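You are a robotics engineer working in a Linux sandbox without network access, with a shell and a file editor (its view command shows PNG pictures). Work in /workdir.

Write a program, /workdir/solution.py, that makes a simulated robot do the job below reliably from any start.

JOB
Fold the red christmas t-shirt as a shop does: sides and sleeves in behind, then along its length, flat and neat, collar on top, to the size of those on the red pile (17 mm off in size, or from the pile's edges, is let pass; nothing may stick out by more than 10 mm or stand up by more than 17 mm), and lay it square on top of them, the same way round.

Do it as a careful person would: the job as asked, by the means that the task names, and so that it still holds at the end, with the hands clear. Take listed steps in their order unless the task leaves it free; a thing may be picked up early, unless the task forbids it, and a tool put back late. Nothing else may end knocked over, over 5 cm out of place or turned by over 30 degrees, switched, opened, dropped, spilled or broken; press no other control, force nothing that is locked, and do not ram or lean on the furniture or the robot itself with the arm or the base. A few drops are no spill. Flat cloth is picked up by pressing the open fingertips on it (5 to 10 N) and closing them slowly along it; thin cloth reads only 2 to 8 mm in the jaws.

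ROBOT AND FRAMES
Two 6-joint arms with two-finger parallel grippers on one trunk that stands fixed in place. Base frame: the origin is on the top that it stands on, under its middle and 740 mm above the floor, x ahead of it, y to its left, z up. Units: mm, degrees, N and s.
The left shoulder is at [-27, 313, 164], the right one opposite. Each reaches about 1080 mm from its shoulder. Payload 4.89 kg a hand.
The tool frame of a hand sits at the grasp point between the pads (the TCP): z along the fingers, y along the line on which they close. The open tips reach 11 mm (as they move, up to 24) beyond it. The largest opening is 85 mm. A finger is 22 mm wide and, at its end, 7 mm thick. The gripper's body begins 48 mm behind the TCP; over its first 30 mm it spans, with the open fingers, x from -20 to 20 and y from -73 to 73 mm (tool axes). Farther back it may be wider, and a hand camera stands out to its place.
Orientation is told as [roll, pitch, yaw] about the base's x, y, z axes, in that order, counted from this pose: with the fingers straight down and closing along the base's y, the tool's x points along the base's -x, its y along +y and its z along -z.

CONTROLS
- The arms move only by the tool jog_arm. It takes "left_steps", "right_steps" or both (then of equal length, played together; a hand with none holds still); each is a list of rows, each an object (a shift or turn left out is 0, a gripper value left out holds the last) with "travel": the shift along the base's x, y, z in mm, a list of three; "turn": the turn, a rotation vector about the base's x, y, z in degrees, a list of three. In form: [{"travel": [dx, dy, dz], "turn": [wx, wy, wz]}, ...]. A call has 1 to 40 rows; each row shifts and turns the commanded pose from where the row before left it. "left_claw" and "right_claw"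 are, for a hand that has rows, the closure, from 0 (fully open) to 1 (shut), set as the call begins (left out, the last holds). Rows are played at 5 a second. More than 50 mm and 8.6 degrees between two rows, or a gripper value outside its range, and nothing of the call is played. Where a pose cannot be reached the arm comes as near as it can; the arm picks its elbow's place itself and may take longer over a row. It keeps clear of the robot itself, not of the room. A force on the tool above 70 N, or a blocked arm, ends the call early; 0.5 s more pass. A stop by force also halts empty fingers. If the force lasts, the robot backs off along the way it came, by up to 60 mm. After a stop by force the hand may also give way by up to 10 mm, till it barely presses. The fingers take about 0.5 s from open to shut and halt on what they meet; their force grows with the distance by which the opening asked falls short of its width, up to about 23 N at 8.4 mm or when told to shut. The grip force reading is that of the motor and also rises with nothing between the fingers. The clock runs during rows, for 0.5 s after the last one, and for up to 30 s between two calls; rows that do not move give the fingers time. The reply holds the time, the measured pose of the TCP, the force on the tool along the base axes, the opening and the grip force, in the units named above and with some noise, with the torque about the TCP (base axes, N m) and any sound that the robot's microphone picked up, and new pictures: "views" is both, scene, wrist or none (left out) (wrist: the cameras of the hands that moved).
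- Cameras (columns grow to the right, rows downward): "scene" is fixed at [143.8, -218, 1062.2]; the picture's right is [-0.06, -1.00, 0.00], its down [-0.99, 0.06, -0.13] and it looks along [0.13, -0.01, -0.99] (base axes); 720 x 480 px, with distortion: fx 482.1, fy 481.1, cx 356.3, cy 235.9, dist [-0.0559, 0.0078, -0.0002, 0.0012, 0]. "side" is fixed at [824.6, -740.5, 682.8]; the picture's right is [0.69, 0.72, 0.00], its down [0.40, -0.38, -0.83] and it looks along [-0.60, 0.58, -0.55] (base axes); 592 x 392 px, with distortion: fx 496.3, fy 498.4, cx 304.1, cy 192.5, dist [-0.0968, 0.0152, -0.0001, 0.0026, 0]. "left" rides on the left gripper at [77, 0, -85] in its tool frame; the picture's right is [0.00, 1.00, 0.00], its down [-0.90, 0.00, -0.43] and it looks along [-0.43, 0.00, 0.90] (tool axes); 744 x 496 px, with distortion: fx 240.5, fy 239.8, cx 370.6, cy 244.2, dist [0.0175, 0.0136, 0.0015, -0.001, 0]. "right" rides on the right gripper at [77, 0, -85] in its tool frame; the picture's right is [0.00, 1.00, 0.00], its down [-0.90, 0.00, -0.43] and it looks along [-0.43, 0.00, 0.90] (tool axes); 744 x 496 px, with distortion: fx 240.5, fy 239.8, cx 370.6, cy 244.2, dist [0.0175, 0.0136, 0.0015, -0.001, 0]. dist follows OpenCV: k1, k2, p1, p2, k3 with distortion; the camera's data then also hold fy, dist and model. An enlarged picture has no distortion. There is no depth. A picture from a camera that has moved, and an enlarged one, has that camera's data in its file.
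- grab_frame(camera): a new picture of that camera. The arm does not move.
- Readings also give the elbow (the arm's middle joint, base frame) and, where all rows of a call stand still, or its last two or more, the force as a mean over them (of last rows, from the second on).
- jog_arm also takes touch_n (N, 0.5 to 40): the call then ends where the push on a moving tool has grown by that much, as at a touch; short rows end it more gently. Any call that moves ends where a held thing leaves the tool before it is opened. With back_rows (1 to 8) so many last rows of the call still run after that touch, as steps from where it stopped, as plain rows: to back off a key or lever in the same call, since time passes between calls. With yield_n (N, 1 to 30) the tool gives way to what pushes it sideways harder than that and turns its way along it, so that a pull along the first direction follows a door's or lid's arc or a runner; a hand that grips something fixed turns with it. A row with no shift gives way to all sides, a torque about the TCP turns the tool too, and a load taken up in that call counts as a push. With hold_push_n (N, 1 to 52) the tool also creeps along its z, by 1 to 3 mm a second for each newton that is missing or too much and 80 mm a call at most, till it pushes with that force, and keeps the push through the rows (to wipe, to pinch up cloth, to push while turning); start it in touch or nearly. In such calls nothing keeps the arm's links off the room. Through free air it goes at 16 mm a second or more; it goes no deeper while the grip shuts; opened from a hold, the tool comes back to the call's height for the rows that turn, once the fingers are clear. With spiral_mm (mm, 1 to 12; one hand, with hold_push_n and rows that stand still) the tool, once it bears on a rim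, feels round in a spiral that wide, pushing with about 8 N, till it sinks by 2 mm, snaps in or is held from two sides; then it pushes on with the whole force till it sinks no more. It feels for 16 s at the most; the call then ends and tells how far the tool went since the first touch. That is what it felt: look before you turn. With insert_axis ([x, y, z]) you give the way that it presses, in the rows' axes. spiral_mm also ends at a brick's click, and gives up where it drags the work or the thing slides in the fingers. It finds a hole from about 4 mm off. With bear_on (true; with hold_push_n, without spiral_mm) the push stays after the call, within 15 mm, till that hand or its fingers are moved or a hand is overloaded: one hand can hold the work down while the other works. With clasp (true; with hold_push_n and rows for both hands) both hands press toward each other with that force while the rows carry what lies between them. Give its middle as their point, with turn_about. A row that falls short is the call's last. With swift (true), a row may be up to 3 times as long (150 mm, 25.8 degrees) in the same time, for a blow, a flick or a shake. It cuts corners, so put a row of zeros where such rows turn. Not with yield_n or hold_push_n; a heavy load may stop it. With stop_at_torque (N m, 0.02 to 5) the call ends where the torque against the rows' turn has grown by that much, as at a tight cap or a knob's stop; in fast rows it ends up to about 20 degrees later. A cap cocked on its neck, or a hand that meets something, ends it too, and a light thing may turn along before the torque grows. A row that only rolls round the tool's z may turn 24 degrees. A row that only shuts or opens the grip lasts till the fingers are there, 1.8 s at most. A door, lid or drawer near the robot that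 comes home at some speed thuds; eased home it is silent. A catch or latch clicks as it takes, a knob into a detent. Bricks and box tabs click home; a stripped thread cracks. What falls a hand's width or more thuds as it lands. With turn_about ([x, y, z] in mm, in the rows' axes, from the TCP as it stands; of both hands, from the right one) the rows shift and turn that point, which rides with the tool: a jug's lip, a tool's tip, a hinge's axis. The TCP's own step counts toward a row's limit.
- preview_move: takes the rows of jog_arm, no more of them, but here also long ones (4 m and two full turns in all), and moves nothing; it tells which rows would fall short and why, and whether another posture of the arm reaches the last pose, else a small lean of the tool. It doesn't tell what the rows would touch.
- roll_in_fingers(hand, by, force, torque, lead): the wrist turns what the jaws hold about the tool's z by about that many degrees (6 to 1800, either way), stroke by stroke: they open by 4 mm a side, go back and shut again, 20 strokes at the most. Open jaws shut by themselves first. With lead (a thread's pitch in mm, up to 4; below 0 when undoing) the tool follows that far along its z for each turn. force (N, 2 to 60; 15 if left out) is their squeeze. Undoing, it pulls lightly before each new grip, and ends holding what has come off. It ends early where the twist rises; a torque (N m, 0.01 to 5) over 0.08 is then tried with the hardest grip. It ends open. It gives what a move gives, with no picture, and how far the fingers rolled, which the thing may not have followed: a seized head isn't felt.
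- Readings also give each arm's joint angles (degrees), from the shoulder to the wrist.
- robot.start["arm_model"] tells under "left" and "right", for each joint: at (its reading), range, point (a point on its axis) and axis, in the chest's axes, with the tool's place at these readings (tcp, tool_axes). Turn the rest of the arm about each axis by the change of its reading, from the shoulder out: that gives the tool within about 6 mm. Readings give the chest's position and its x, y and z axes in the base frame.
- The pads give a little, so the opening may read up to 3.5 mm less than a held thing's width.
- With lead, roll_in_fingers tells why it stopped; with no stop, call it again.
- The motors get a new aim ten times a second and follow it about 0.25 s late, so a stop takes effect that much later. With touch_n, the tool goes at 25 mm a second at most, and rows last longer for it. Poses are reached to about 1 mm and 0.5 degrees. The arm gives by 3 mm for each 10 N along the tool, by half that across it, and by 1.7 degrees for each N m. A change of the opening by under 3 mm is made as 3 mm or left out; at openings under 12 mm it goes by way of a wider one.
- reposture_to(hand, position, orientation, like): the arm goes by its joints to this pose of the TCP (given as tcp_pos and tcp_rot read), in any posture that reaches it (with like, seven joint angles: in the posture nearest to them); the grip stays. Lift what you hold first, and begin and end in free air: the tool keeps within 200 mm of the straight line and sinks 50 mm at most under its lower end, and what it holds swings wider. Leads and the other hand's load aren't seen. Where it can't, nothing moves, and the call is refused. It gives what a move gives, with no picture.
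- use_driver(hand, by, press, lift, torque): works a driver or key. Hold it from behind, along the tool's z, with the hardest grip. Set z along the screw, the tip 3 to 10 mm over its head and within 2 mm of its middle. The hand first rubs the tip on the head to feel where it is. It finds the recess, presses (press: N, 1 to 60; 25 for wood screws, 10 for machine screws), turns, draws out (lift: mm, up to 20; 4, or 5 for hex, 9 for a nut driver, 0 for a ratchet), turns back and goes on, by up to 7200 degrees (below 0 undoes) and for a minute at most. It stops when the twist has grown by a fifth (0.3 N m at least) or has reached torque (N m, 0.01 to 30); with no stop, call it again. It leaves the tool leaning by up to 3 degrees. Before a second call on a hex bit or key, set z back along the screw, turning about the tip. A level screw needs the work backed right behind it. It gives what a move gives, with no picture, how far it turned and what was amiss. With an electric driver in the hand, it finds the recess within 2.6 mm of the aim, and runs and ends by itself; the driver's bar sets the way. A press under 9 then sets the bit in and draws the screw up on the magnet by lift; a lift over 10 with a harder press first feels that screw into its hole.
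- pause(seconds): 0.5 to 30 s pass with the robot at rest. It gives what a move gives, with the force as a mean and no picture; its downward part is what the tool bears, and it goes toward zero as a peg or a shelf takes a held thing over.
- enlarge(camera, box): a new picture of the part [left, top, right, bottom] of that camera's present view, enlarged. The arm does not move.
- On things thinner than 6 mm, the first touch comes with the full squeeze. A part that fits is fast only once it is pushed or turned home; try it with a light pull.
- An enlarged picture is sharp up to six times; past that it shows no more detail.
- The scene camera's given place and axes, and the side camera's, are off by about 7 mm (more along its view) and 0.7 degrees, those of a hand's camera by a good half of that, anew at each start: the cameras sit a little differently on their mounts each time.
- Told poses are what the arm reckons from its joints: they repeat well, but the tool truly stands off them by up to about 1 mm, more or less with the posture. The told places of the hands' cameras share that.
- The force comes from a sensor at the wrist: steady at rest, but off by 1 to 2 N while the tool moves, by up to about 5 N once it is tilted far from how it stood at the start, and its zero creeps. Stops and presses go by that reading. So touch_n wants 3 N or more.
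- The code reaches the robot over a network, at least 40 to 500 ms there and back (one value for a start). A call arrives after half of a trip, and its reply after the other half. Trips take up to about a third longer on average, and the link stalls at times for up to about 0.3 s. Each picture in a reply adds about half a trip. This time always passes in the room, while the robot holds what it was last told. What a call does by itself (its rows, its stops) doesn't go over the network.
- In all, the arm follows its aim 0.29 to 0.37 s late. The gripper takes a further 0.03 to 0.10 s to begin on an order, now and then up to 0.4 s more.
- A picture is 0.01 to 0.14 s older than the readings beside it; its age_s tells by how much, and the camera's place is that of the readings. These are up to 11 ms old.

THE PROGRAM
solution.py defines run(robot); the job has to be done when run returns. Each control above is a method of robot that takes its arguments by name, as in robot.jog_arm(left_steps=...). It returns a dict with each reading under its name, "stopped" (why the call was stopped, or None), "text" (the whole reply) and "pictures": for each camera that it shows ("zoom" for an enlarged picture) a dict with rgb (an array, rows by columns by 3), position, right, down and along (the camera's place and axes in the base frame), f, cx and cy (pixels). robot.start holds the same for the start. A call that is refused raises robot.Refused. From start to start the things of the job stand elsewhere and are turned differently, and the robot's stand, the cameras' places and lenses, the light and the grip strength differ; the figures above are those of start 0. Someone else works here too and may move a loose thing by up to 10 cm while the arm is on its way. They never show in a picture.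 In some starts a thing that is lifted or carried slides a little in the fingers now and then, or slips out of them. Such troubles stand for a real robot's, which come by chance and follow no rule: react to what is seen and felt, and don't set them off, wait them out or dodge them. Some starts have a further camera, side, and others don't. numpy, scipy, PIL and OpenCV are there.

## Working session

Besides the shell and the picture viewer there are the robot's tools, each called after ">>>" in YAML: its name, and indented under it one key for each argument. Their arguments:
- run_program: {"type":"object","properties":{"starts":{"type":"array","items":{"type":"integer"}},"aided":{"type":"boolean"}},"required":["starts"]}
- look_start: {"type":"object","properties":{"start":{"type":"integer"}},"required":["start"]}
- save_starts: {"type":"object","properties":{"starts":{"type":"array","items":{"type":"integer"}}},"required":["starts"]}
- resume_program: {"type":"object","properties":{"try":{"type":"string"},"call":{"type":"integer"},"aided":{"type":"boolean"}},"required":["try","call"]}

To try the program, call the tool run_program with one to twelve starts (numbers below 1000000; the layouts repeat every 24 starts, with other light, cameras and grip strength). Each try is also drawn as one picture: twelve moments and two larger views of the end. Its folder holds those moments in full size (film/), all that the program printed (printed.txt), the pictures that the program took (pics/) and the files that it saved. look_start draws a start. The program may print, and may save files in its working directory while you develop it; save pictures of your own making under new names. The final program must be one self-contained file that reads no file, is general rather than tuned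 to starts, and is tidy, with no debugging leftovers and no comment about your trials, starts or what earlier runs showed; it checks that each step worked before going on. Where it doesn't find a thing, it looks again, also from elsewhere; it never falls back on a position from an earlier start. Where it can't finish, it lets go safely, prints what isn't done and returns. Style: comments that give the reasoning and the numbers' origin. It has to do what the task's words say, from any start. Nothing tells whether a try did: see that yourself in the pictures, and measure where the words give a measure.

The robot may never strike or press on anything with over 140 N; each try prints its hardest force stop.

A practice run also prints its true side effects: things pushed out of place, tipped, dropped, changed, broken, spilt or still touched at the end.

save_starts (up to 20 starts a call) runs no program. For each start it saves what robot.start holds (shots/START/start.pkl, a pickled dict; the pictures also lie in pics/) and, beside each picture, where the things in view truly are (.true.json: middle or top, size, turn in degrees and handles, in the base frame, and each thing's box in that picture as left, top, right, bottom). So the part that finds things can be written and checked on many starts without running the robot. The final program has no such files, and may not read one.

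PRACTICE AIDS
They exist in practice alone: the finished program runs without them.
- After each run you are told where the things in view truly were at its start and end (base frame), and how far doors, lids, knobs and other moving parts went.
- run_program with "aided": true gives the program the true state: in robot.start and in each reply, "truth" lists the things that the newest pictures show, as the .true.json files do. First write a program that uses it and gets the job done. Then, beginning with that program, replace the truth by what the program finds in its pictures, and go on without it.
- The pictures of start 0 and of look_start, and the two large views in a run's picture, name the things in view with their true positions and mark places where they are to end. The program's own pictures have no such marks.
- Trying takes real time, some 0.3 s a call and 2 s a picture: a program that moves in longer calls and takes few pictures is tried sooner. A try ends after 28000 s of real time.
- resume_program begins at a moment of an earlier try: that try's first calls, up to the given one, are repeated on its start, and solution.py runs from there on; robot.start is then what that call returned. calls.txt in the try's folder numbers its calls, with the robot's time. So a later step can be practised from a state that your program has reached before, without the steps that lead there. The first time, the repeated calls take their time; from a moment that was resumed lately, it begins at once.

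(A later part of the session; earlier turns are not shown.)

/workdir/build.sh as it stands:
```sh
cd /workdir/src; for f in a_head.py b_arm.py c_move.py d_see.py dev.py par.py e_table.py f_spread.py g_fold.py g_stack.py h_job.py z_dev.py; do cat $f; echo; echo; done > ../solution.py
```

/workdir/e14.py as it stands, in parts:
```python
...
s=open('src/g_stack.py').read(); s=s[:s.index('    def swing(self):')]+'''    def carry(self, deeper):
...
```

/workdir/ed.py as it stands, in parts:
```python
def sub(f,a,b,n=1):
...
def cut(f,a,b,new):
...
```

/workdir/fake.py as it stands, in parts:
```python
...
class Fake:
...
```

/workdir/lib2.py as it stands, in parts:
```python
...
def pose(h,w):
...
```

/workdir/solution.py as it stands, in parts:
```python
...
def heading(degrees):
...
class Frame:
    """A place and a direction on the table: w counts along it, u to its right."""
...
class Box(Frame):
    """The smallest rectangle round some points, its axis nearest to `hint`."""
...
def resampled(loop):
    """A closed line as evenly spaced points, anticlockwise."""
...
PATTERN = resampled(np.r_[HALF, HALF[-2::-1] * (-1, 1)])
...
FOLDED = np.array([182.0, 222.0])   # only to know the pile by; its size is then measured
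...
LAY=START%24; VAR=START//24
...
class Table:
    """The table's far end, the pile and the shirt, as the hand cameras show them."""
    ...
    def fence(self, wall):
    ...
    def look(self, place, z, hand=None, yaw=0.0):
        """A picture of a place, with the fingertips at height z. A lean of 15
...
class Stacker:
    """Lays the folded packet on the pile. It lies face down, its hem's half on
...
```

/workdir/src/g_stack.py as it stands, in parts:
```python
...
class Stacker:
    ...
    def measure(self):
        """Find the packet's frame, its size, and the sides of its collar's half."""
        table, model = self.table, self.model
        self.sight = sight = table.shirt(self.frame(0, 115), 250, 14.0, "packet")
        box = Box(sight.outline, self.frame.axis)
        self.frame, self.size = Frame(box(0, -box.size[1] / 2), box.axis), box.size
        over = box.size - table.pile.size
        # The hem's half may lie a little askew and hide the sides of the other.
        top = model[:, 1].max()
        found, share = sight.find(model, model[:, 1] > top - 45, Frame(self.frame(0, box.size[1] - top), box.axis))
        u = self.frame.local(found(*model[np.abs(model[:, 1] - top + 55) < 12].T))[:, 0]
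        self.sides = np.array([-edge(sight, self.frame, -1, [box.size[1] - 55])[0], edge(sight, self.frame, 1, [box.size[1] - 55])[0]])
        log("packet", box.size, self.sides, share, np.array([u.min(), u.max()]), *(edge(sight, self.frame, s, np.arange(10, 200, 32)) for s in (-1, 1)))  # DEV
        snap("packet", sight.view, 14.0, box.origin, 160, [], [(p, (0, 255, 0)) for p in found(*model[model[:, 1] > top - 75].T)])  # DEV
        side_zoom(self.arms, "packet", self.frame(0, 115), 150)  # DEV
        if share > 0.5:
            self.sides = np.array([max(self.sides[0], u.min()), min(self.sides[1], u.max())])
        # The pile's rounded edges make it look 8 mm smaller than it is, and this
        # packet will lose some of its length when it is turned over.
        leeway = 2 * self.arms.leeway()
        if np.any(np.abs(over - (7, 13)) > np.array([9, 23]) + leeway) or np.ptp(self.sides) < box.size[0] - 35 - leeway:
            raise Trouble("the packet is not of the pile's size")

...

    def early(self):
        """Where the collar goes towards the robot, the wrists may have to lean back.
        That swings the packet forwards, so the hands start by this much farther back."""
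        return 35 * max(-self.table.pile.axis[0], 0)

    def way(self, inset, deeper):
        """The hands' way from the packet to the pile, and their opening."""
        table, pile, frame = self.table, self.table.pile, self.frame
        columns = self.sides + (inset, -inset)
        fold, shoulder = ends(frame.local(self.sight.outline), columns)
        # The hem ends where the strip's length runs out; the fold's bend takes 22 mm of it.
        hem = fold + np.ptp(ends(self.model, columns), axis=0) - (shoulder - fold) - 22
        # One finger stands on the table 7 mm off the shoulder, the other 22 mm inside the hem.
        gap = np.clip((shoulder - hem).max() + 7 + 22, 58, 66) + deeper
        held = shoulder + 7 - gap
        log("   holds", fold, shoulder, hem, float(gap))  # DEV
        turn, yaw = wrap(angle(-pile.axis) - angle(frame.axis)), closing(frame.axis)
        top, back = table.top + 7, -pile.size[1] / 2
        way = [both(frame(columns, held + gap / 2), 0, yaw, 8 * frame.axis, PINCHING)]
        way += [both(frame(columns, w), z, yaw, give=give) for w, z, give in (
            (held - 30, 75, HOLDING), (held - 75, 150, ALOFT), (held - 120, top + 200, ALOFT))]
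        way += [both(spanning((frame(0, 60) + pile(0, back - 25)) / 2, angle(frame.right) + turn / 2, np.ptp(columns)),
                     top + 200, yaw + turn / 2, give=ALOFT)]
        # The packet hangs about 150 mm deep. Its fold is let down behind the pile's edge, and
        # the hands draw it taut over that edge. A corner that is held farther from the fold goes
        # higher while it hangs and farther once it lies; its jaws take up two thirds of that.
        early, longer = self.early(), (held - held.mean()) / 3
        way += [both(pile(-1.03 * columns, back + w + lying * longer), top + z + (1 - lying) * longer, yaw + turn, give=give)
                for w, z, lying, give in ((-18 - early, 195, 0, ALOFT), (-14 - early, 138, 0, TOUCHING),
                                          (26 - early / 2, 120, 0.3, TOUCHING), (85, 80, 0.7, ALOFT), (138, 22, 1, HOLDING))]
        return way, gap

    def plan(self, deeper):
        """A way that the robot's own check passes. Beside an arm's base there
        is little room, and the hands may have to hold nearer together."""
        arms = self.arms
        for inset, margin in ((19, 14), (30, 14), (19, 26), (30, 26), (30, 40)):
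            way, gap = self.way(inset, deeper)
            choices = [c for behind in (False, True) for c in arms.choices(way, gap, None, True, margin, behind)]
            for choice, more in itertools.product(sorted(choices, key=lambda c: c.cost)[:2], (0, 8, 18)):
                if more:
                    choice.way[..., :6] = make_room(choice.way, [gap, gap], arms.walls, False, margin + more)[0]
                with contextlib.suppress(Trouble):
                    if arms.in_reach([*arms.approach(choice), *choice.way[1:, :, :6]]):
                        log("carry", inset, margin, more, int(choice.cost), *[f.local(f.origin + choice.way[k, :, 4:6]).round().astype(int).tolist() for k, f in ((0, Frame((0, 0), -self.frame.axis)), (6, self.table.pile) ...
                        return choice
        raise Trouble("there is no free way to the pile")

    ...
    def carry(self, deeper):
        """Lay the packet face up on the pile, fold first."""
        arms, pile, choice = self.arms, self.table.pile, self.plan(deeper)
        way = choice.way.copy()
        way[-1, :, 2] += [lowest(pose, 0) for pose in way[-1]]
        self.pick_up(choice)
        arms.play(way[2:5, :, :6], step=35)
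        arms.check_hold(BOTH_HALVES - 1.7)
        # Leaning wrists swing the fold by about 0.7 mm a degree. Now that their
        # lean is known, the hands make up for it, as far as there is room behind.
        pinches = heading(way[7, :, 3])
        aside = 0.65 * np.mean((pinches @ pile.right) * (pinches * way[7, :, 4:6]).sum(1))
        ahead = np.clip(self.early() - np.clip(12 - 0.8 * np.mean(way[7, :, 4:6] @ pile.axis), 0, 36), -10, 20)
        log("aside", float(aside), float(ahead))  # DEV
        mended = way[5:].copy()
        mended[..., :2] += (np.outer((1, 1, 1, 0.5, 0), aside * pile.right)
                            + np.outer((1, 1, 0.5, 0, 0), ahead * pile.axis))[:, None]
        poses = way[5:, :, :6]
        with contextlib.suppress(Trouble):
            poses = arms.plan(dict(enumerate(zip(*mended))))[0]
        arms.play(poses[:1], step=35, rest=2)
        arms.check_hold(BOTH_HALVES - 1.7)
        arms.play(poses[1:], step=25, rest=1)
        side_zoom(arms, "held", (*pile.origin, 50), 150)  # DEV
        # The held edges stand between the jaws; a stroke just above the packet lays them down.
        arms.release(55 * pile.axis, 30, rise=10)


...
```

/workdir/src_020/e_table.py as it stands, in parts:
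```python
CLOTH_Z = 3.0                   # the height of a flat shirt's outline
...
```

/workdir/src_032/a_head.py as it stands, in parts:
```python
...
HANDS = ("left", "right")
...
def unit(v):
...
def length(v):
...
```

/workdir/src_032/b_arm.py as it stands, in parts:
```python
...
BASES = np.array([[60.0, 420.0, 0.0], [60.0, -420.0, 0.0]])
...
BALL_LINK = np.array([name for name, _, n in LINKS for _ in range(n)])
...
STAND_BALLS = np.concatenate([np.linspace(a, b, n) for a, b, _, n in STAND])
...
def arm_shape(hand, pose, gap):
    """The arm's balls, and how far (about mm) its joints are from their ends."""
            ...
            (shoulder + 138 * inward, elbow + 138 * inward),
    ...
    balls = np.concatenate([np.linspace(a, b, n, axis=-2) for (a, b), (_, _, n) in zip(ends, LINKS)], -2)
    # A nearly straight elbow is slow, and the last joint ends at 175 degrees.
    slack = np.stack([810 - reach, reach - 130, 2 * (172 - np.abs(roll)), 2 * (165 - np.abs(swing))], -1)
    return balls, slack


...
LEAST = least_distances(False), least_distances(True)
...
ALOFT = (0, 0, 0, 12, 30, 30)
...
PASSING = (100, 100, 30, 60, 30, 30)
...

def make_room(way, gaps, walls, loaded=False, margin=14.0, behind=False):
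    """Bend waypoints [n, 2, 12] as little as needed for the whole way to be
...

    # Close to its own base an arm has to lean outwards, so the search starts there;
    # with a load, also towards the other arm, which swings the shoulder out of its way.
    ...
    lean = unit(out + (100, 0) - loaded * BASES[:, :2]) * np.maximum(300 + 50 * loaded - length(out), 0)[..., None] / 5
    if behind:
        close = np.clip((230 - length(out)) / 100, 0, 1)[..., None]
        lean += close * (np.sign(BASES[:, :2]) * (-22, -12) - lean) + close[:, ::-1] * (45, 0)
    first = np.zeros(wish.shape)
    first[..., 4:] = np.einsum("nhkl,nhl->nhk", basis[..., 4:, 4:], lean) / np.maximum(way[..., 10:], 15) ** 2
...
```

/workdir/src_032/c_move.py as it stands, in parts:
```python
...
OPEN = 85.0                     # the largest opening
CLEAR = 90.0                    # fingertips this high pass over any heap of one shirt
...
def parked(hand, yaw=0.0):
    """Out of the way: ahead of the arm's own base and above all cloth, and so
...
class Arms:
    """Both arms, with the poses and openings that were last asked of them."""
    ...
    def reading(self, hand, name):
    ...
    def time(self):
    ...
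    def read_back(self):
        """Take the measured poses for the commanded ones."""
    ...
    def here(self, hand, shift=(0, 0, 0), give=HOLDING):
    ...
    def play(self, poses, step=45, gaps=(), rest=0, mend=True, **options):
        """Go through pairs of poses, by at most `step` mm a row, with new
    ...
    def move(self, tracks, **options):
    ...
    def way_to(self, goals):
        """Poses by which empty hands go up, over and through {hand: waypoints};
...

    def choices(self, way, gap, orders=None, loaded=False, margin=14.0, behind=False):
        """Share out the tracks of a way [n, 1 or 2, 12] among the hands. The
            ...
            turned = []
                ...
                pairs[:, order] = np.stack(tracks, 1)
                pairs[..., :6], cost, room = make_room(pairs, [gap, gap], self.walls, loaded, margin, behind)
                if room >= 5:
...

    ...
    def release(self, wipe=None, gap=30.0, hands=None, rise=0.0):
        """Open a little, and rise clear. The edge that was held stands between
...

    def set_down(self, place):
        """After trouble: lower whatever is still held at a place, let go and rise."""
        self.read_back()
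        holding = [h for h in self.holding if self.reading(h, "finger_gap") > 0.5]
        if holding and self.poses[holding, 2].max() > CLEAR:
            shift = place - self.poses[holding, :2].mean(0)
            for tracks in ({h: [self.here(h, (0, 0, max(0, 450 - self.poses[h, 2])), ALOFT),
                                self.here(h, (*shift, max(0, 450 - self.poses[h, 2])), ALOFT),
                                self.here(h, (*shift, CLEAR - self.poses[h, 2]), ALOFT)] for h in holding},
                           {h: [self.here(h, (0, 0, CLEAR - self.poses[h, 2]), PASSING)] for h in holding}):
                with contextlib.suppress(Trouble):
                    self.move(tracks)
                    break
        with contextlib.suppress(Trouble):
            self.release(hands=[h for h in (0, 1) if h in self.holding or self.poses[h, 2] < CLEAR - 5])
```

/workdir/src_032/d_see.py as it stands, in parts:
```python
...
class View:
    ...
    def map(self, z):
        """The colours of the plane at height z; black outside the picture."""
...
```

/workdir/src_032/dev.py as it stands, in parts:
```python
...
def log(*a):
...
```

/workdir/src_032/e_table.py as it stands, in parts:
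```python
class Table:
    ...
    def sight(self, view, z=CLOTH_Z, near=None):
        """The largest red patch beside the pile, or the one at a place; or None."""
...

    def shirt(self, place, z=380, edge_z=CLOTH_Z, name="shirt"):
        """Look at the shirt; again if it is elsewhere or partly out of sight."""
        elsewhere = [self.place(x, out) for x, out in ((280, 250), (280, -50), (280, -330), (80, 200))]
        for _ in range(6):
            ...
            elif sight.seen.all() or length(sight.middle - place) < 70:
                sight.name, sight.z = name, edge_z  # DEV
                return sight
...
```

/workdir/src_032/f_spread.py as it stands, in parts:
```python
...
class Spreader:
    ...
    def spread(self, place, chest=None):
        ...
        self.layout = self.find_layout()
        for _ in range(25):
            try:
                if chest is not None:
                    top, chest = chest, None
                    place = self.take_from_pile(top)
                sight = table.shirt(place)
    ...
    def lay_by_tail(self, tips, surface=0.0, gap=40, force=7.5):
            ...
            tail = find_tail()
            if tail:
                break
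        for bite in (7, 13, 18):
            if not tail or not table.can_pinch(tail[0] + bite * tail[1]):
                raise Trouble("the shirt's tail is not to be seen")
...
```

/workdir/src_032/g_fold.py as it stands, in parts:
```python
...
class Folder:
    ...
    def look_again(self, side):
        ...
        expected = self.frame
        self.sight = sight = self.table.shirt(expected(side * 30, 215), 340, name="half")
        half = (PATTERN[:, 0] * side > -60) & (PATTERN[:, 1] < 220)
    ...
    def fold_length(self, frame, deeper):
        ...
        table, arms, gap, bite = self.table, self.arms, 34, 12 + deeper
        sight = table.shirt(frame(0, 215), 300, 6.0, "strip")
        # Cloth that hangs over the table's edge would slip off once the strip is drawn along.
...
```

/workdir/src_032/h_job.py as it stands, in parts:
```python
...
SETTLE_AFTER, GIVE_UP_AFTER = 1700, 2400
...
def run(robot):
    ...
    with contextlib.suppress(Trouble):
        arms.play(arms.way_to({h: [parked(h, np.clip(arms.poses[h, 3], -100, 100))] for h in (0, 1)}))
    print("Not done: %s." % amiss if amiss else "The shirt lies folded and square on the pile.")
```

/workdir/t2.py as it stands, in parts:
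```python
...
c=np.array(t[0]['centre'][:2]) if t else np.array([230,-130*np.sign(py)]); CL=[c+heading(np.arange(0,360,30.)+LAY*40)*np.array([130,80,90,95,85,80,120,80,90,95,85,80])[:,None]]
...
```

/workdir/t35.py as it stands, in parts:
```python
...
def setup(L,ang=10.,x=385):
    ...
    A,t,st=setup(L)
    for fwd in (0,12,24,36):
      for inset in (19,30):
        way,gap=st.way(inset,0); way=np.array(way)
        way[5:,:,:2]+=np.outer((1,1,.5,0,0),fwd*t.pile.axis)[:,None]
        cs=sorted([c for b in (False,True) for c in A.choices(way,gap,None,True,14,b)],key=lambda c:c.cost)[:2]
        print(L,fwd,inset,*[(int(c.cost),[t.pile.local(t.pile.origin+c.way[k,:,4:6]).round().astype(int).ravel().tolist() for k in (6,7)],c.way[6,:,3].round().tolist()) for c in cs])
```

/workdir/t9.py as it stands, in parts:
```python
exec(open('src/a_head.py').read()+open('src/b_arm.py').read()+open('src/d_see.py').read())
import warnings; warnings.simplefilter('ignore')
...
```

```bash
cd /workdir && cat > t36.py <<'E'
from t35 import *
def why(poses,gap,walls,loaded=True,margin=14):
    sh=[arm_shape(h,poses[h],gap) for h in (0,1)]; b=np.concatenate([s[0] for s in sh]); o=np.r_[b,STAND_BALLS]
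    d=LEAST[loaded]+margin-length(b[:,None]-o[None]); names=['L'+x for x in BALL_LINK]+['R'+x for x in BALL_LINK]+['stand%d'%i for i in range(len(STAND_BALLS))]
    out={}
    for i,j in zip(*np.nonzero(d>2)): out[names[i]+'-'+names[j]]=max(out.get(names[i]+'-'+names[j],0),int(d[i,j]))
    return out,[s[1].round().astype(int).tolist() for s in sh]
L=int(sys.argv[1]); A,t,st=setup(L)
for fwd,inset in ((0,19),(18,19),(36,19)):
    way,gap=st.way(inset,0); way=np.array(way); way[5:,:,:2]+=np.outer((1,1,.5,0,0),fwd*t.pile.axis)[:,None]
    cs=sorted([c for b in (False,True) for c in A.choices(way,gap,None,True,14,b)],key=lambda c:c.cost)
    print(fwd,[(int(c.cost),c.way[6,:,3].round().tolist()) for c in cs])
    for k,p in enumerate(cs[0].way): print('  ',k,p[:,:6].round().astype(int).tolist(),*why(p[:,:6],gap,A.walls))
E
python3 t36.py 16
```

```text
0 [(156, [85.0, 80.0]), (161, [-92.0, 81.0]), (163, [79.0, 80.0]), (163, [79.0, 80.0]), (169, [82.0, 56.0]), (180, [-99.0, 54.0]), (189, [-103.0, 80.0]), (189, [-103.0, 80.0])]
   0 [[490, 199, 0, -10, 11, 7], [348, 225, 0, -10, -7, 9]] {} [[392, 288, 336, 317], [183, 497, 205, 212]]
   1 [[479, 138, 75, -10, 9, 0], [337, 164, 75, -10, -8, 4]] {} [[344, 336, 330, 296], [247, 433, 211, 217]]
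   2 [[471, 94, 150, -10, 10, 1], [329, 120, 150, -10, -9, 7]] {} [[293, 387, 322, 288], [250, 430, 212, 218]]
   3 [[463, 50, 243, -10, 11, 3], [322, 76, 243, -10, -10, 12]] {} [[226, 454, 316, 280], [224, 456, 212, 219]]
   4 [[323, -46, 243, 36, 16, 9], [206, -130, 243, 35, -13, 29]] {} [[262, 418, 200, 255], [350, 330, 285, 210]]
   5 [[153, -183, 238, 89, 27, 22], [130, -329, 238, 70, -25, 58]] {'Rfinger-stand5': 2} [[291, 389, 58, 224], [457, 223, 306, 192]]
   6 [[157, -183, 181, 85, 2, 25], [134, -330, 181, 80, 35, 38]] {'Rfinger-Rshoulder': 8} [[362, 318, 43, 205], [464, 216, 249, 281]]
   7 [[196, -190, 163, 81, 1, 15], [173, -336, 163, 81, 35, 23]] {} [[305, 375, 57, 207], [475, 205, 212, 310]]
   8 [[254, -199, 123, 81, -1, 10], [232, -345, 123, 81, 28, 15]] {} [[280, 400, 64, 212], [496, 184, 192, 326]]
   9 [[307, -207, 65, 81, -2, 8], [284, -353, 65, 81, 21, 9]] {} [[266, 414, 70, 219], [529, 151, 176, 321]]
18 [(135, [79.0, 82.0]), (135, [76.0, 81.0]), (145, [-98.0, 80.0]), (146, [81.0, 80.0]), (146, [81.0, 80.0]), (146, [-100.0, 81.0]), (172, [-99.0, 80.0]), (172, [-99.0, 80.0])]
   0 [[490, 199, 0, -10, 11, 7], [348, 225, 0, -10, -7, 9]] {} [[393, 287, 336, 317], [183, 497, 205, 212]]
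   1 [[479, 138, 75, -10, 10, 0], [337, 164, 75, -10, -9, 1]] {} [[343, 337, 331, 296], [262, 418, 213, 218]]
   2 [[471, 94, 150, -10, 10, 1], [329, 120, 150, -10, -9, 5]] {} [[296, 384, 322, 288], [260, 420, 214, 220]]
   3 [[463, 50, 243, -10, 11, 3], [322, 76, 243, -10, -10, 10]] {} [[226, 454, 315, 280], [231, 449, 214, 220]]
   4 [[323, -46, 243, 36, 17, 7], [206, -130, 243, 35, -16, 30]] {} [[252, 428, 200, 255], [352, 328, 281, 207]]
   5 [[170, -186, 238, 83, 29, 14], [148, -332, 238, 77, -28, 60]] {} [[239, 441, 74, 223], [463, 217, 316, 196]]
   6 [[174, -186, 181, 79, 5, 17], [152, -333, 181, 82, 35, 33]] {} [[313, 367, 61, 208], [461, 219, 233, 292]]
   7 [[205, -191, 163, 81, 2, 11], [182, -338, 163, 82, 34, 18]] {} [[281, 399, 59, 208], [475, 205, 201, 319]]
   8 [[254, -199, 123, 81, 0, 9], [232, -345, 123, 81, 29, 12]] {} [[271, 409, 64, 213], [495, 185, 185, 328]]
   9 [[307, -207, 65, 81, -3, 8], [284, -353, 65, 81, 20, 6]] {} [[265, 415, 69, 217], [535, 145, 170, 315]]
36 [(39, [-99.0, 81.0]), (138, [77.0, 82.0]), (140, [81.0, 82.0]), (140, [81.0, 82.0]), (151, [-99.0, 81.0]), (169, [-96.0, 81.0]), (169, [-96.0, 81.0])]
   0 [[490, 199, 0, -174, 14, 3], [348, 225, 0, -10, -9, 8]] {} [[374, 306, 12, 313], [190, 490, 204, 211]]
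   1 [[479, 138, 75, -186, 9, -7], [337, 164, 75, -10, -8, 1]] {} [[327, 353, 14, 289], [262, 418, 213, 219]]
   2 [[471, 94, 150, -187, 11, -3], [329, 120, 150, -10, -6, -3]] {} [[277, 403, 15, 284], [290, 390, 220, 226]]
   3 [[463, 50, 243, -188, 11, 2], [322, 76, 243, -10, -1, -8]] {} [[225, 455, 18, 279], [284, 396, 231, 238]]
   4 [[323, -46, 243, -144, 7, 4], [206, -130, 243, 36, 26, -2]] {} [[266, 414, 139, 246], [364, 316, 321, 277]]
   5 [[188, -188, 238, -100, 4, 5], [166, -335, 238, 81, 44, 9]] {} [[221, 459, 272, 204], [415, 265, 186, 326]]
   6 [[192, -189, 181, -99, 2, 4], [170, -336, 181, 81, 43, 11]] {} [[243, 437, 274, 202], [460, 220, 190, 329]]
   7 [[214, -192, 163, -99, 1, 5], [191, -339, 163, 81, 37, 7]] {} [[250, 430, 271, 205], [474, 206, 178, 321]]
   8 [[254, -199, 123, -99, 2, 3], [232, -345, 123, 81, 29, 6]] {} [[243, 437, 265, 212], [500, 180, 174, 318]]
   9 [[307, -207, 65, -99, 2, 3], [284, -353, 65, 81, 19, 6]] {} [[236, 444, 258, 219], [538, 142, 169, 315]]
```

```bash
cd /workdir && cat > t37.py <<'E'
from t35 import *
exec(open('t36.py').read().split('L=int')[0].split('\n',1)[1])
import inspect
src=open('src/b_arm.py').read(); src=src[src.index('def make_room'):]
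src=src.replace("    if behind:\n","    if behind==2:\n        lean = unit(out + (100, 0)) * np.maximum(330 - length(out), 0)[..., None] / 4\n    elif behind:\n")
import ds; exec(src,ds.__dict__)
for L in map(int,sys.argv[1:]):
  A,t,st=setup(L)
  for fwd,inset in ((0,19),(12,19),(24,19),(24,30)):
    way,gap=st.way(inset,0); way=np.array(way); way[5:,:,:2]+=np.outer((1,1,.5,0,0),fwd*t.pile.axis)[:,None]
    cs=sorted([c for b in (2,) for c in A.choices(way,gap,None,True,14,b)],key=lambda c:c.cost)
    print(L,fwd,inset,[(int(c.cost),c.way[6,:,3].round().tolist()) for c in cs])
    for k,p in list(enumerate(cs[0].way))[4:8] if cs else (): print('  ',k,p[:,:6].round().astype(int).tolist(),why(p[:,:6],gap,A.walls)[0])
E
OMP_NUM_THREADS=1 python3 t37.py 16 > /tmp/o16 & OMP_NUM_THREADS=1 python3 t37.py 14 > /tmp/o14; wait; cat /tmp/o16 /tmp/o14
```

```text
16 0 19 [(63, [81.0, 83.0]), (77, [-99.0, 83.0])]
   4 [[323, -46, 243, 31, 6, 22], [206, -130, 243, 36, 24, -1]] {}
   5 [[153, -183, 238, 79, -2, 10], [130, -329, 238, 82, 49, 29]] {}
   6 [[157, -183, 181, 81, -3, 5], [134, -330, 181, 83, 60, 30]] {'Rfinger-Rshoulder': 4}
   7 [[196, -190, 163, 81, -2, 4], [173, -336, 163, 82, 49, 14]] {}
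16 12 19 [(45, [81.0, 81.0]), (59, [-99.0, 81.0])]
   4 [[323, -46, 243, 32, 9, 19], [206, -130, 243, 36, 24, -3]] {}
   5 [[165, -185, 238, 80, 2, 8], [142, -331, 238, 82, 49, 18]] {}
   6 [[168, -185, 181, 81, 1, 3], [146, -332, 181, 81, 58, 20]] {'Rfinger-Rshoulder': 3}
   7 [[202, -191, 163, 81, 0, 2], [179, -337, 163, 81, 48, 10]] {}
16 24 19 [(32, [81.0, 80.0]), (47, [-99.0, 81.0]), (163, [78.0, 80.0])]
   4 [[323, -46, 243, 32, 10, 15], [206, -130, 243, 36, 26, -6]] {}
   5 [[176, -187, 238, 81, 4, 5], [154, -333, 238, 81, 48, 9]] {}
   6 [[180, -187, 181, 81, 3, 2], [158, -334, 181, 80, 54, 12]] {'Rfinger-Rshoulder': 2}
   7 [[208, -191, 163, 81, 2, 1], [185, -338, 163, 81, 46, 6]] {}
16 24 30 [(31, [79.0, 83.0]), (43, [-99.0, 82.0]), (243, [-126.0, 57.0])]
   4 [[315, -52, 243, 33, 14, 20], [215, -124, 243, 36, 25, -6]] {}
   5 [[175, -198, 238, 80, 2, 12], [155, -322, 238, 82, 46, 7]] {}
   6 [[179, -198, 181, 79, -1, 8], [159, -323, 181, 83, 48, 10]] {}
   7 [[206, -203, 163, 80, -2, 7], [187, -327, 163, 82, 42, 4]] {}
14 0 19 [(122, [-74.0, 112.0]), (158, [104.0, 106.0])]
   4 [[306, -62, 243, -132, 28, 24], [210, -169, 243, 48, 18, 16]] {}
   5 [[107, -236, 238, -74, 52, 44], [147, -379, 238, 107, 43, 46]] {}
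   6 [[110, -235, 181, -74, 59, 41], [151, -378, 181, 112, 60, 52]] {'Lfinger-Rshoulder': 3, 'Rfinger-stand5': 4}
   7 [[149, -224, 163, -74, 51, 30], [190, -367, 163, 107, 51, 35]] {}
14 12 19 [(86, [-75.0, 107.0]), (93, [114.0, 107.0]), (132, [105.0, 106.0]), (226, [-71.0, 105.0])]
   4 [[306, -62, 243, -132, 30, 17], [210, -169, 243, 48, 18, 16]] {}
   5 [[118, -233, 238, -74, 54, 33], [159, -376, 238, 106, 40, 37]] {}
   6 [[122, -232, 181, -75, 60, 33], [163, -374, 181, 107, 50, 39]] {'Lfinger-Rshoulder': 2, 'Rfinger-stand5': 2}
   7 [[155, -222, 163, -75, 51, 25], [196, -365, 163, 106, 43, 27]] {}
14 24 19 [(62, [107.0, 106.0]), (64, [-76.0, 106.0]), (124, [105.0, 106.0]), (177, [-72.0, 106.0])]
   4 [[306, -62, 243, 45, 23, 31], [210, -169, 243, 48, 26, 4]] {}
   5 [[130, -230, 238, 102, 45, 43], [171, -372, 238, 106, 40, 29]] {}
   6 [[133, -229, 181, 107, 55, 39], [174, -371, 181, 106, 39, 29]] {}
   7 [[160, -221, 163, 105, 48, 30], [201, -363, 163, 106, 35, 21]] {}
14 24 30 [(65, [-74.0, 106.0]), (72, [96.0, 106.0])]
   4 [[299, -70, 243, -132, 31, 15], [217, -161, 243, 48, 22, 8]] {}
   5 [[133, -241, 238, -74, 47, 27], [167, -361, 238, 106, 40, 28]] {}
   6 [[137, -239, 181, -74, 53, 27], [171, -360, 181, 106, 36, 29]] {}
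   7 [[163, -232, 163, -74, 46, 21], [198, -353, 163, 106, 31, 22]] {}
```

```bash
cd /workdir && grep -n -B22 -A8 "TROUBLE a move ended" runs/032_start153/log.txt | grep -v "    T " | cut -c1-260; grep -l "stopped in row" runs/03[0-2]_start*/log.txt runs/029_start*/log.txt | while read f; do echo $f; grep -h "TROUBLE a move ended" $f | cut -c1-250; done
```

```text
821-snap 52 shirt top 51.0
822-ready? 0.52 0.31 [208.5, 200.2] 3.7 False
823-spread 0.24 False False False []
824-choice 0.28 [0]
825-tip [421, 238.4] [-0.83, -0.55]
826-   pinch/press 967.2 | [411,232,0,-56,0,0] F[-1,1,16] 41.7/3 | [340,-567,260,0,0,0] F[1,0,0] 85.0/0
828-   pinch/press 968.3 | [411,232,3,-56,0,0] F[-1,1,12] 41.3/2 | [340,-567,260,0,0,0] F[1,0,0] 85.0/0
830-   pinch/press 969.5 | [411,232,6,-56,0,0] F[0,1,5] 41.0/1 | [340,-567,260,0,0,0] F[0,0,0] 85.0/0
832-   lay_by_tail/pinch 971.2 | [411,232,7,-56,0,0] F[1,0,5] 4.3/36 | [340,-567,260,0,0,0] F[0,1,0] 85.0/0
834-   spread/lay_by_tail 977.8 | [380,365,260,-90,0,0] F[2,0,0] 3.9/36 | [340,-567,260,0,0,0] F[0,0,0] 85.0/0
836-   find_tail/look 982.2 | [380,365,260,-90,0,0] F[1,0,0] 3.9/36 | [452,25,280,0,15,0] F[0,0,0] 85.0/0
838-snap 53 tail top 275.0
839-   spread/lay_by_tail 986.5 | [380,243,177,-90,-6,3] F[-3,4,0] 3.9/36 | [452,25,280,-4,12,0] F[4,-3,0] 85.0/0
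840-    ! ['stopped in row 13 (left hand): the force on the tool passed its limit at 81 N (the readings are from after the stop) (hand on the other arm); the commanded pose is now the measured one']
842:TROUBLE a move ended early: stopped in row 13 (left hand): the force on the tool passed its limit at 81 N (the readings are from after the stop) (hand on the other arm); the commanded pose is now the measured one ['lay_by_tail:1291', 'move:393', 'play:381'
843-   spread/set_down 991.0 | [320,95,90,-85,-4,2] F[0,1,0] 3.9/35 | [474,26,281,4,11,-9] F[1,0,0] 85.0/0
845-   set_down/release 992.4 | [320,95,90,-85,-4,2] F[0,1,0] 30.0/0 | [474,26,281,4,11,-9] F[1,0,0] 85.0/0
847-   set_down/release 994.4 | [320,95,140,-85,-4,2] F[1,1,0] 30.0/0 | [474,26,281,4,11,-9] F[0,0,0] 85.0/0
849-   shirt/look 998.8 | [436,95,380,0,15,0] F[2,1,0] 84.6/0 | [340,-567,260,4,0,0] F[1,0,0] 85.0/0
runs/030_start96/log.txt
runs/032_start153/log.txt
TROUBLE a move ended early: stopped in row 13 (left hand): the force on the tool passed its limit at 81 N (the readings are from after the stop) (hand on the other arm); the commanded pose is now the measured one ['lay_by_tail:1291', 'move:393', 'pla
runs/032_start154/log.txt
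runs/029_start75/log.txt
runs/029_start82/log.txt
TROUBLE a move ended early: stopped in row 2 (left hand): the held thing left the tool; the commanded pose is now the measured one ['drag:1469', 'shift:384', 'move:380', 'play:368']
```

```bash
cd /workdir && for f in runs/030_start96 runs/032_start154 runs/029_start75; do echo $f; grep -B3 "stopped in row" $f/log.txt | grep -v "    T " | cut -c1-230; done; for r in 029 030 031 032; do grep -h "^TROUBLE" runs/${r}_start*/log.txt | cut -c9-52 | sed 's/\[.*//' ; done | sort | uniq -c | sort -rn | head -20; cat runs/032_start148/printed.txt; sed -n 290,310p src/d_see.py
```

```text
runs/030_start96
   drag/press 219.9 | [253,2,0,9,1,0] F[-1,2,7] 22.4/0 | [296,-270,-2,9,7,1] F[-2,0,2] 22.8/1
   drag/press 220.8 | [253,2,0,9,1,0] F[0,1,1] 22.4/0 | [296,-270,-5,9,7,1] F[1,-1,5] 22.0/0
    ! ['stopped in row 1 (right hand): the force on the tool passed its limit at 70 N (the readings are from after the stop); the commanded pose is now the measured one']
runs/032_start154
   slide/drag 376.9 | [360,206,10,-175,3,1] F[2,0,4] 22.0/0 | [340,77,5,6,-3,-1] F[3,-1,7] 22.4/0
   slide/drag 378.3 | [360,206,60,-175,3,1] F[0,0,0] 21.6/0 | [340,77,55,6,-3,-1] F[0,0,-1] 22.4/0
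    ! ['stopped in row 2 (left hand): the held thing left the tool; the commanded pose is now the measured one']
runs/029_start75
   pinch/press 168.8 | [249,12,2,109,0,0] F[-4,0,16] 29.0/3 | [343,-264,-2,109,1,0] F[0,0,7] 27.7/0
   pinch/press 170.5 | [249,12,5,109,0,0] F[0,1,6] 28.1/0 | [343,-264,-2,109,1,0] F[0,0,2] 27.7/0
    ! ['stopped in row 1 (left hand): the held thing left the tool; the commanded pose is now the measured one']
    276 there is no free way 
     11 the shirt does not come to lie flat 
      7 the packet is not of the pile's size 
      5 the fingers did not catch the cloth 
      3 the fingers caught only one half of the pack
      1 the sides are not folded to the pile's width
      1 the shirt's tail is not to be seen 
      1 a move ended early: stopped in row 2 (left h
      1 a move ended early: stopped in row 13 (left 
The shirt lies folded and square on the pile.
        chord = (np.roll(self.outline, reach, 0) + np.roll(self.outline, -reach, 0)) / 2
        return ((self.outline - chord) * self.normals).sum(1)

    def tip(self, k):
        """Outline point k as a tip: its place and the way into the cloth."""
        near = self.outline[(k + np.arange(-12, 13)) % len(self.outline)]
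        return self.outline[k], unit(near.mean(0) - self.outline[k])

    def farthest(self, direction, near, reach):
        """The outline's tip in a direction, within reach of a place; or None."""
        close = length(self.outline - near) < reach
        if close.any():
            return self.tip(np.argmax(np.where(close, self.outline @ direction, -np.inf)))
        return None

    def corner(self, local):
        """The outline's tip at a corner of the pattern, if that corner lies flat."""
        place, near = self.frame(*local), length(PATTERN - local) < 50
        tip = self.farthest(self.frame(*unit(local - (0, 200))) - self.frame.origin, place, 50)
        if tip is None or not self.seen.any():
            return None
```

```bash
cd /workdir && cat ed.py && cat > e_033.py <<'E'
from ed import *
# --- arm model
sub('b_arm.py','''    # A nearly straight elbow is slow, and the last joint ends at 175 degrees.
    slack = np.stack([810 - reach, reach - 130, 2 * (172 - np.abs(roll)), 2 * (165 - np.abs(swing))], -1)
''','''    # A nearly straight elbow is slow, the last joint ends at 175 degrees and the
    # first at 170, and under a level hand the wrist may flip into another posture.
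    slack = np.stack([810 - reach, reach - 130, 2 * (172 - np.abs(roll)), 2 * (165 - np.abs(swing)),
                      2 * (84 - length(pose[..., 4:6]))], -1)
''')
sub('b_arm.py','def make_room(way, gaps, walls, loaded=False, margin=14.0, behind=False):','def make_room(way, gaps, walls, loaded=False, margin=14.0, leaning="out"):')
cut('b_arm.py','    # Close to its own base an arm has to lean outwards','    first = np.zeros(wish.shape)','''    # Close to its own base an arm has to lean, and the search stays near the lean that it
    # starts from: straight out; across to the other arm, which swings the shoulder away
    # from a load; or round behind the base, which leaves the front to the other arm.
    out = wish[..., :2] - BASES[:, :2]
    lean = (unit(out + (100, 0) - (leaning != "out") * BASES[:, :2])
            * np.maximum(300 + 50 * loaded - length(out), 0)[..., None] / 5)
    if leaning == "behind":
        close = np.clip((230 - length(out)) / 100, 0, 1)[..., None]
        lean += close * (np.sign(BASES[:, :2]) * (-22, -12) - lean) + close[:, ::-1] * (45, 0)
''')
sub('c_move.py','margin=14.0, behind=False):','margin=14.0, leaning="out"):')
sub('c_move.py','self.walls, loaded, margin, behind)','self.walls, loaded, margin, leaning)')
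E
python3 e_033.py && sed -n '/Close to its own/,/best = opt/p' src/b_arm.py && sh build.sh && python3 - <<'E'
from ds import *
from fake import Fake
for k in (0,3,9,15):
    R=Fake(k); A=Arms(R)
    for h in (0,1):
        b=arm_shape(h,A.poses[h],85)[0][BALL_LINK=='elbow']; print(k,h,length(b-A.reading(h,'elbow')).round())
E
```

```text
def sub(f,a,b,n=1):
    f='src/'+f if not f.endswith('t2.py') else f
    s=open(f).read(); assert s.count(a)>=1,(f,a); open(f,'w').write(s.replace(a,b) if n==0 else s.replace(a,b,n))
def cut(f,a,b,new):
    f='src/'+f; s=open(f).read(); i=s.index(a); j=s.index(b,i) if b else len(s); open(f,'w').write(s[:i]+new+s[j:])
    # Close to its own base an arm has to lean, and the search stays near the lean that it
    # starts from: straight out; across to the other arm, which swings the shoulder away
    # from a load; or round behind the base, which leaves the front to the other arm.
    out = wish[..., :2] - BASES[:, :2]
    lean = (unit(out + (100, 0) - (leaning != "out") * BASES[:, :2])
            * np.maximum(300 + 50 * loaded - length(out), 0)[..., None] / 5)
    if leaning == "behind":
        close = np.clip((230 - length(out)) / 100, 0, 1)[..., None]
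        lean += close * (np.sign(BASES[:, :2]) * (-22, -12) - lean) + close[:, ::-1] * (45, 0)
    first = np.zeros(wish.shape)
    first[..., 4:] = np.einsum("nhkl,nhl->nhk", basis[..., 4:, 4:], lean) / np.maximum(way[..., 10:], 15) ** 2
    first = first.ravel() if loaded else min(first.ravel(), 0 * first.ravel(), key=lambda x: cost(x)[0])
    best = optimize.minimize(cost, first, jac=True, method="L-BFGS-B",
0 0 [143.  72.   1.]
0 1 [143.  71.   1.]
3 0 [143.  72.   1.]
3 1 [143.  71.   1.]
9 0 [143.  72.   0.]
9 1 [143.  71.   1.]
15 0 [143.  72.   1.]
15 1 [143.  72.   1.]
```

```bash
cd /workdir && cat > e_033b.py <<'E'
from ed import *
cut('g_stack.py','    def early(self):','    def way(self','')
sub('g_stack.py','''    def way(self, inset, deeper):
        """The hands' way from the packet to the pile, and their opening."""''','''    def way(self, inset, deeper, early):
        """The hands' way from the packet to the pile, and their opening. They hold it
        `inset` from its sides, and let it down `early` mm farther back than usual."""''')
sub('g_stack.py','early, longer = self.early(), (held - held.mean()) / 3','longer = (held - held.mean()) / 3')
cut('g_stack.py','    def plan(self, deeper):','                if more:','''    def plan(self, deeper):
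        """A way that the robot's own check passes, and how early it lets the packet down. Beside
        an arm's base there is little room; the hands may have to be nearer together and farther on."""
        # Where the collar goes towards the robot, the wrists may have to lean back.
        # That swings the packet forwards, so the hands start farther back.
        arms, usual = self.arms, 35 * max(-self.table.pile.axis[0], 0)
        for inset, margin, later in ((19, 14, 0), (19, 14, 12), (30, 14, 12), (19, 26, 12), (30, 26, 24), (30, 40, 24)):
            way, gap = self.way(inset, deeper, usual - later)
            choices = [choice for leaning in ("out", "across", "behind")
                       for choice in arms.choices(way, gap, None, True, margin, leaning)]
            for choice, more in itertools.product(sorted(choices, key=lambda c: c.cost)[:3], (0, 8, 18)):
''')
sub('g_stack.py','log("carry", inset, margin, more,','log("carry", inset, margin, later, more,')
sub('g_stack.py','                        return choice\n','                        return choice, usual - later\n')
sub('g_stack.py','''        arms, pile, choice = self.arms, self.table.pile, self.plan(deeper)
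''','''        arms, pile, (choice, early) = self.arms, self.table.pile, self.plan(deeper)
''')
sub('g_stack.py','''        # Leaning wrists swing the fold by about 0.7 mm a degree. Now that their
        # lean is known, the hands make up for it, as far as there is room behind.
''','''        # Leaning wrists swing the fold by about 0.7 mm a degree, by less once they lean far.
        # Now that their lean is known, the hands make up for it, as far as there is room behind.
''')
sub('g_stack.py','''        ahead = np.clip(self.early() - np.clip(12 - 0.8 * np.mean(way[7, :, 4:6] @ pile.axis), 0, 36), -10, 20)
''','''        swing = np.interp(np.mean(way[7, :, 4:6] @ pile.axis), (-30, 15, 50), (36, 0, -12))
        ahead = np.clip(early - swing, -10, 20)
''')
# --- the looking hand leaves before the holding hand comes back
sub('c_move.py','''    def choices(self, way''','''    def park(self, hands):
        self.play(self.way_to({h: [parked(h, np.clip(self.poses[h, 3], -100, 100))] for h in hands}))

    def unflip(self, hand):
        """An elbow that is not where arm_shape has it tells that the arm has slipped into another
        posture, in which straight ways soon end. It goes back by its joints, high in the air."""
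        elbow = arm_shape(hand, self.poses[hand], OPEN)[0][BALL_LINK == "elbow"][-1]
        if length(elbow - self.reading(hand, "elbow")) > 30:
            high = self.poses.copy()
            high[hand, 2] = max(high[hand, 2], 250)
            self.play([high])
            with contextlib.suppress(self.robot.Refused):
                self.reply = self.robot.reposture_to(hand=HANDS[hand], position=[300, 0.7 * BASES[hand, 1], 330], orientation=[0, 0, 0],
                                                     like=self.robot.start[HANDS[hand] + "_joint angles"])
            self.poses[hand, 3] = 0
            self.read_back()

    def choices(self, way''')
cut('c_move.py','    def set_down(self, place):',None,'''    def set_down(self, place):
        """After trouble: lower whatever is still held at a place, let go and rise."""
        self.read_back()
        holding = [h for h in self.holding if self.reading(h, "finger_gap") > 0.5]
        if holding and self.poses[holding, 2].max() > CLEAR:
            if len(self.holding) == 1 and self.poses[1 - holding[0], 2] > CLEAR:
                with contextlib.suppress(Trouble):
                    self.park([1 - holding[0]])
            shift = place - self.poses[holding, :2].mean(0)
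            for tracks in ({h: [self.here(h, (0, 0, max(0, 450 - self.poses[h, 2])), ALOFT),
                                self.here(h, (*shift, max(0, 450 - self.poses[h, 2])), ALOFT),
                                self.here(h, (*shift, CLEAR - self.poses[h, 2]), ALOFT)] for h in holding},
                           {h: [self.here(h, (0, 0, CLEAR - self.poses[h, 2]), PASSING)] for h in holding}):
                with contextlib.suppress(Trouble):
                    self.move(tracks)
                    break
        with contextlib.suppress(Trouble):
            self.release(hands=[h for h in (0, 1) if h in self.holding or self.poses[h, 2] < CLEAR - 5])
        for hand in (0, 1):
            with contextlib.suppress(Trouble):
                self.unflip(hand)
''')
sub('f_spread.py','''            if tail:
                break
        for bite''','''            if tail:
                break
            arms.park([1 - holder])
        for bite''')
sub('f_spread.py','''        for _ in range(25):
            try:
                if chest''','''        for _ in range(25):
            if failures > 6 or arms.time() > GIVE_UP_AFTER:
                break
            try:
                if chest''')
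sub('h_job.py','''        arms.play(arms.way_to({h: [parked(h, np.clip(arms.poses[h, 3], -100, 100))] for h in (0, 1)}))
''','''        arms.park((0, 1))
''')
# --- names of pictures only in the development build
sub('e_table.py','edge_z=CLOTH_Z, name="shirt"):','edge_z=CLOTH_Z):')
sub('e_table.py','sight.name, sight.z = name, edge_z  # DEV','sight.name, sight.z = "half" if z0 == 340 else {3: "shirt", 6: "strip", 14: "packet"}[edge_z], edge_z  # DEV')
sub('e_table.py','''        elsewhere = [self.place''','''        z0 = z  # DEV
        elsewhere = [self.place''')
sub('g_fold.py',', 340, name="half")',', 340)')
sub('g_fold.py',', 300, 6.0, "strip")',', 300, 6.0)',0)
sub('g_stack.py',', 250, 14.0, "packet")',', 250, 14.0)')
E
python3 e_033b.py && sh build.sh && sed -i 's/way,gap=st.way(inset,0)/way,gap=st.way(inset,0,0)/; s/for b in (False,True)/for b in ("out","across","behind")/; s/for fwd in (0,12,24,36)/for fwd in (0,12)/; s/for inset in (19,30)/for inset in (19,)/; s/key=lambda c:c.cost)\[:2\]/key=lambda c:c.cost)[:3]/' t35.py && (OMP_NUM_THREADS=1 python3 t35.py 16 10 11 > /tmp/o16 & OMP_NUM_THREADS=1 python3 t35.py 14 20 5 23 > /tmp/o14; wait; cat /tmp/o16 /tmp/o14)
```

```text
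16 0 19 (63, [[-4, -4, -38, 55], [-2, -3, -21, 47]], [81.0, 83.0]) (77, [[-3, -2, -39, 53], [-1, -1, -22, 45]], [-99.0, 83.0]) (156, [[-25, -2, -43, 28], [-15, -1, -28, 31]], [85.0, 80.0])
16 12 19 (45, [[-4, 1, -29, 54], [-2, 0, -17, 46]], [81.0, 81.0]) (58, [[-2, 1, -29, 53], [-1, 0, -18, 45]], [-99.0, 81.0]) (139, [[-19, 3, -38, 30], [-11, 2, -25, 31]], [80.0, 82.0])
10 0 19
10 12 19 (135, [[7, 56, -42, -16], [5, 53, -35, -13]], [110.0, 85.0]) (144, [[-6, 38, -40, -18], [-5, 35, -34, -15]], [-64.0, 86.0])
11 0 19 (38, [[-3, 13, -16, -38], [-3, 12, -22, -41]], [96.0, 94.0]) (52, [[-1, 5, -14, -38], [-1, 7, -22, -41]], [-83.0, 94.0]) (65, [[-11, 0, -42, 46], [-7, 0, -26, 41]], [90.0, 104.0])
11 12 19 (38, [[-2, 12, -16, -38], [-2, 12, -23, -42]], [96.0, 94.0]) (51, [[-8, 2, -35, 44], [-6, 1, -23, 39]], [92.0, 102.0]) (51, [[-8, 1, -35, 42], [-7, 0, -23, 39]], [91.0, 100.0])
14 0 19 (118, [[-24, 59, -36, 69], [-17, 47, -21, 60]], [96.0, 114.0]) (122, [[-24, 68, -33, 70], [-14, 56, -20, 57]], [-74.0, 112.0]) (122, [[-23, 68, -33, 70], [-14, 56, -19, 58]], [-73.0, 113.0])
14 12 19 (82, [[-21, 49, -32, 61], [-17, 41, -20, 53]], [97.0, 107.0]) (83, [[-23, 47, -34, 60], [-17, 35, -23, 51]], [99.0, 107.0]) (86, [[-15, 67, -24, 58], [-10, 56, -15, 49]], [-75.0, 107.0])
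20 0 19 (31, [[-11, 32, -13, 43], [-8, 26, -7, 36]], [102.0, 110.0]) (32, [[-10, 26, -16, 41], [-7, 21, -8, 35]], [102.0, 110.0]) (43, [[-6, 32, -15, 41], [-3, 27, -8, 35]], [-73.0, 110.0])
20 12 19 (25, [[-8, 28, -9, 39], [-6, 23, -4, 34]], [104.0, 110.0]) (25, [[-7, 24, -11, 39], [-5, 19, -6, 34]], [104.0, 110.0]) (38, [[-4, 25, -12, 39], [-2, 21, -7, 33]], [-72.0, 110.0])
5 0 19 (83, [[-15, 57, -27, 68], [-11, 46, -14, 58]], [105.0, 115.0]) (83, [[-15, 56, -27, 68], [-10, 45, -14, 57]], [104.0, 115.0]) (91, [[-17, 56, -28, 66], [-10, 46, -16, 55]], [-68.0, 116.0])
5 12 19 (61, [[-14, 45, -23, 56], [-10, 40, -12, 49]], [102.0, 115.0]) (61, [[-13, 44, -23, 56], [-10, 39, -12, 48]], [102.0, 116.0]) (68, [[-13, 50, -22, 55], [-8, 42, -13, 46]], [-68.0, 115.0])
23 0 19 (10, [[-2, -18, 2, 30], [-2, -17, 1, 28]], [71.0, 71.0]) (10, [[-3, -18, 2, 30], [-3, -18, 1, 28]], [71.0, 71.0]) (10, [[-3, -18, 2, 30], [-3, -18, 1, 28]], [71.0, 71.0])
23 12 19 (10, [[-2, -19, 1, 29], [-2, -18, 1, 27]], [71.0, 71.0]) (10, [[-2, -19, 1, 29], [-2, -18, 1, 27]], [71.0, 71.0]) (10, [[-2, -19, 1, 29], [-2, -19, 1, 27]], [71.0, 71.0])
```

```bash
cd /workdir && cp solution.py /tmp/sol_build.py && cat >> solution.py <<'E'

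class S: pass
def run(robot):
    PILES={16:(268.8,-275.9,-98.8,654),14:(251,-272,-74,657),5:(209,-223,-64,657)}
    A=Arms(robot); t=Table.__new__(Table); t.arms=A; px,py,pa,end=PILES[LAY]; PF=Frame((px,py),heading(pa+90.))
    t.pile=Box(PF(*(FOLDED/2*[[-1,-1],[1,-1],[1,1],[-1,1]]).T),PF.axis); t.top=36.; t.end=end; t.fence(end-8); t.side=1; t.mounts=np.zeros((2,6)); A.pile=t.pile
    t.look(np.array([380.,130]),250)
    for ang,x in ((10,385),(0,400),(15,370)):
        f=Frame((x,20),heading(90-ang)); st=Stacker(t,f,PATTERN*1.0); st.model=np.c_[np.clip(PATTERN[:,0],-93,93),PATTERN[:,1]-208]
        st.sight=S(); st.sight.outline=f(*resampled(np.c_[np.clip(PATTERN[:,0],-93,93),np.maximum(PATTERN[:,1]-208,0)]).T); st.sides=np.array([-91.,91]); st.size=np.array([186,231.])
        try: st.plan(0)
        except Trouble as e: log("TROUBLE",e)
    if LAY==16:
        A.park((0,1))
        try:
            A.reply=robot.reposture_to(hand="left",position=[330,330,330],orientation=[0,0,0],like=[0,0,0,100,270,-90,170]); log(A.reply["text"][:900])
        except robot.Refused as e: log("refused",e)
        A.set_down(np.array([300.,0])); log(A.reply["text"][:900]); A.park((0,1)); log("parked",A.poses)
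E
```

```text
(no output)
```

>>> run_program:
  starts: [16,14,5]
  aided: true

```text
start 16: the program ran to its end; ended at 42 s after 18 calls; force stops 0; side effects: none; picture: runs/033_start16/film.png
truly, at the start (base frame, mm): red christmas t-shirt middle [257.0, 42.0, 26.0], its own corners (two of the hem, then the upper outer ends) [[276.0, 43.0, 1.0], [222.0, 82.0, 1.0], [187.0, 106.0, 5.0], [347.0, 2.0, 1.0]], the middle of its top edge [210.0, 147.0, 1.0], 24% lying open; folded red t-shirt middle [267.0, -276.0, 31.0], turned -99.0 degrees; folded red t-shirt middle [277.0, -279.0, 10.0], turned -101.0 degrees
truly, at the end (base frame, mm): red christmas t-shirt middle [257.0, 42.0, 26.0], its own corners (two of the hem, then the upper outer ends) [[276.0, 43.0, 1.0], [222.0, 82.0, 1.0], [187.0, 106.0, 5.0], [347.0, 2.0, 1.0]], the middle of its top edge [210.0, 147.0, 1.0], 24% lying open; folded red t-shirt middle [267.0, -276.0, 31.0], turned -99.0 degrees; folded red t-shirt middle [277.0, -279.0, 10.0], turned -101.0 degrees

start 14: the program ran to its end; ended at 25 s after 9 calls; force stops 0; side effects: none; picture: runs/033_start14/film.png
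truly, at the start (base frame, mm): red christmas t-shirt middle [238.0, 142.0, 26.0], its own corners (two of the hem, then the upper outer ends) [[257.0, 142.0, 1.0], [204.0, 183.0, 1.0], [170.0, 208.0, 5.0], [327.0, 99.0, 1.0]], the middle of its top edge [194.0, 248.0, 1.0], 24% lying open; folded red t-shirt middle [251.0, -272.0, 31.0], turned -74.0 degrees; folded red t-shirt middle [261.0, -261.0, 10.0], turned -76.0 degrees
truly, at the end (base frame, mm): red christmas t-shirt middle [238.0, 142.0, 26.0], its own corners (two of the hem, then the upper outer ends) [[257.0, 142.0, 1.0], [204.0, 183.0, 1.0], [170.0, 208.0, 5.0], [327.0, 99.0, 1.0]], the middle of its top edge [194.0, 248.0, 1.0], 24% lying open; folded red t-shirt middle [251.0, -272.0, 31.0], turned -74.0 degrees; folded red t-shirt middle [261.0, -261.0, 10.0], turned -76.0 degrees

start 5: the program ran to its end; ended at 23 s after 9 calls; force stops 0; side effects: none; picture: runs/033_start5/film.png
truly, at the start (base frame, mm): red christmas t-shirt middle [250.0, 126.0, 26.0], its own corners (two of the hem, then the upper outer ends) [[265.0, 114.0, 1.0], [252.0, 180.0, 1.0], [244.0, 221.0, 5.0], [288.0, 35.0, 1.0]], the middle of its top edge [289.0, 235.0, 1.0], 24% lying open; folded red t-shirt middle [209.0, -223.0, 31.0], turned -64.0 degrees; folded red t-shirt middle [216.0, -218.0, 10.0], turned -66.0 degrees
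truly, at the end (base frame, mm): red christmas t-shirt middle [250.0, 126.0, 26.0], its own corners (two of the hem, then the upper outer ends) [[265.0, 114.0, 1.0], [252.0, 180.0, 1.0], [244.0, 221.0, 5.0], [288.0, 35.0, 1.0]], the middle of its top edge [289.0, 235.0, 1.0], 24% lying open; folded red t-shirt middle [209.0, -223.0, 31.0], turned -64.0 degrees
```

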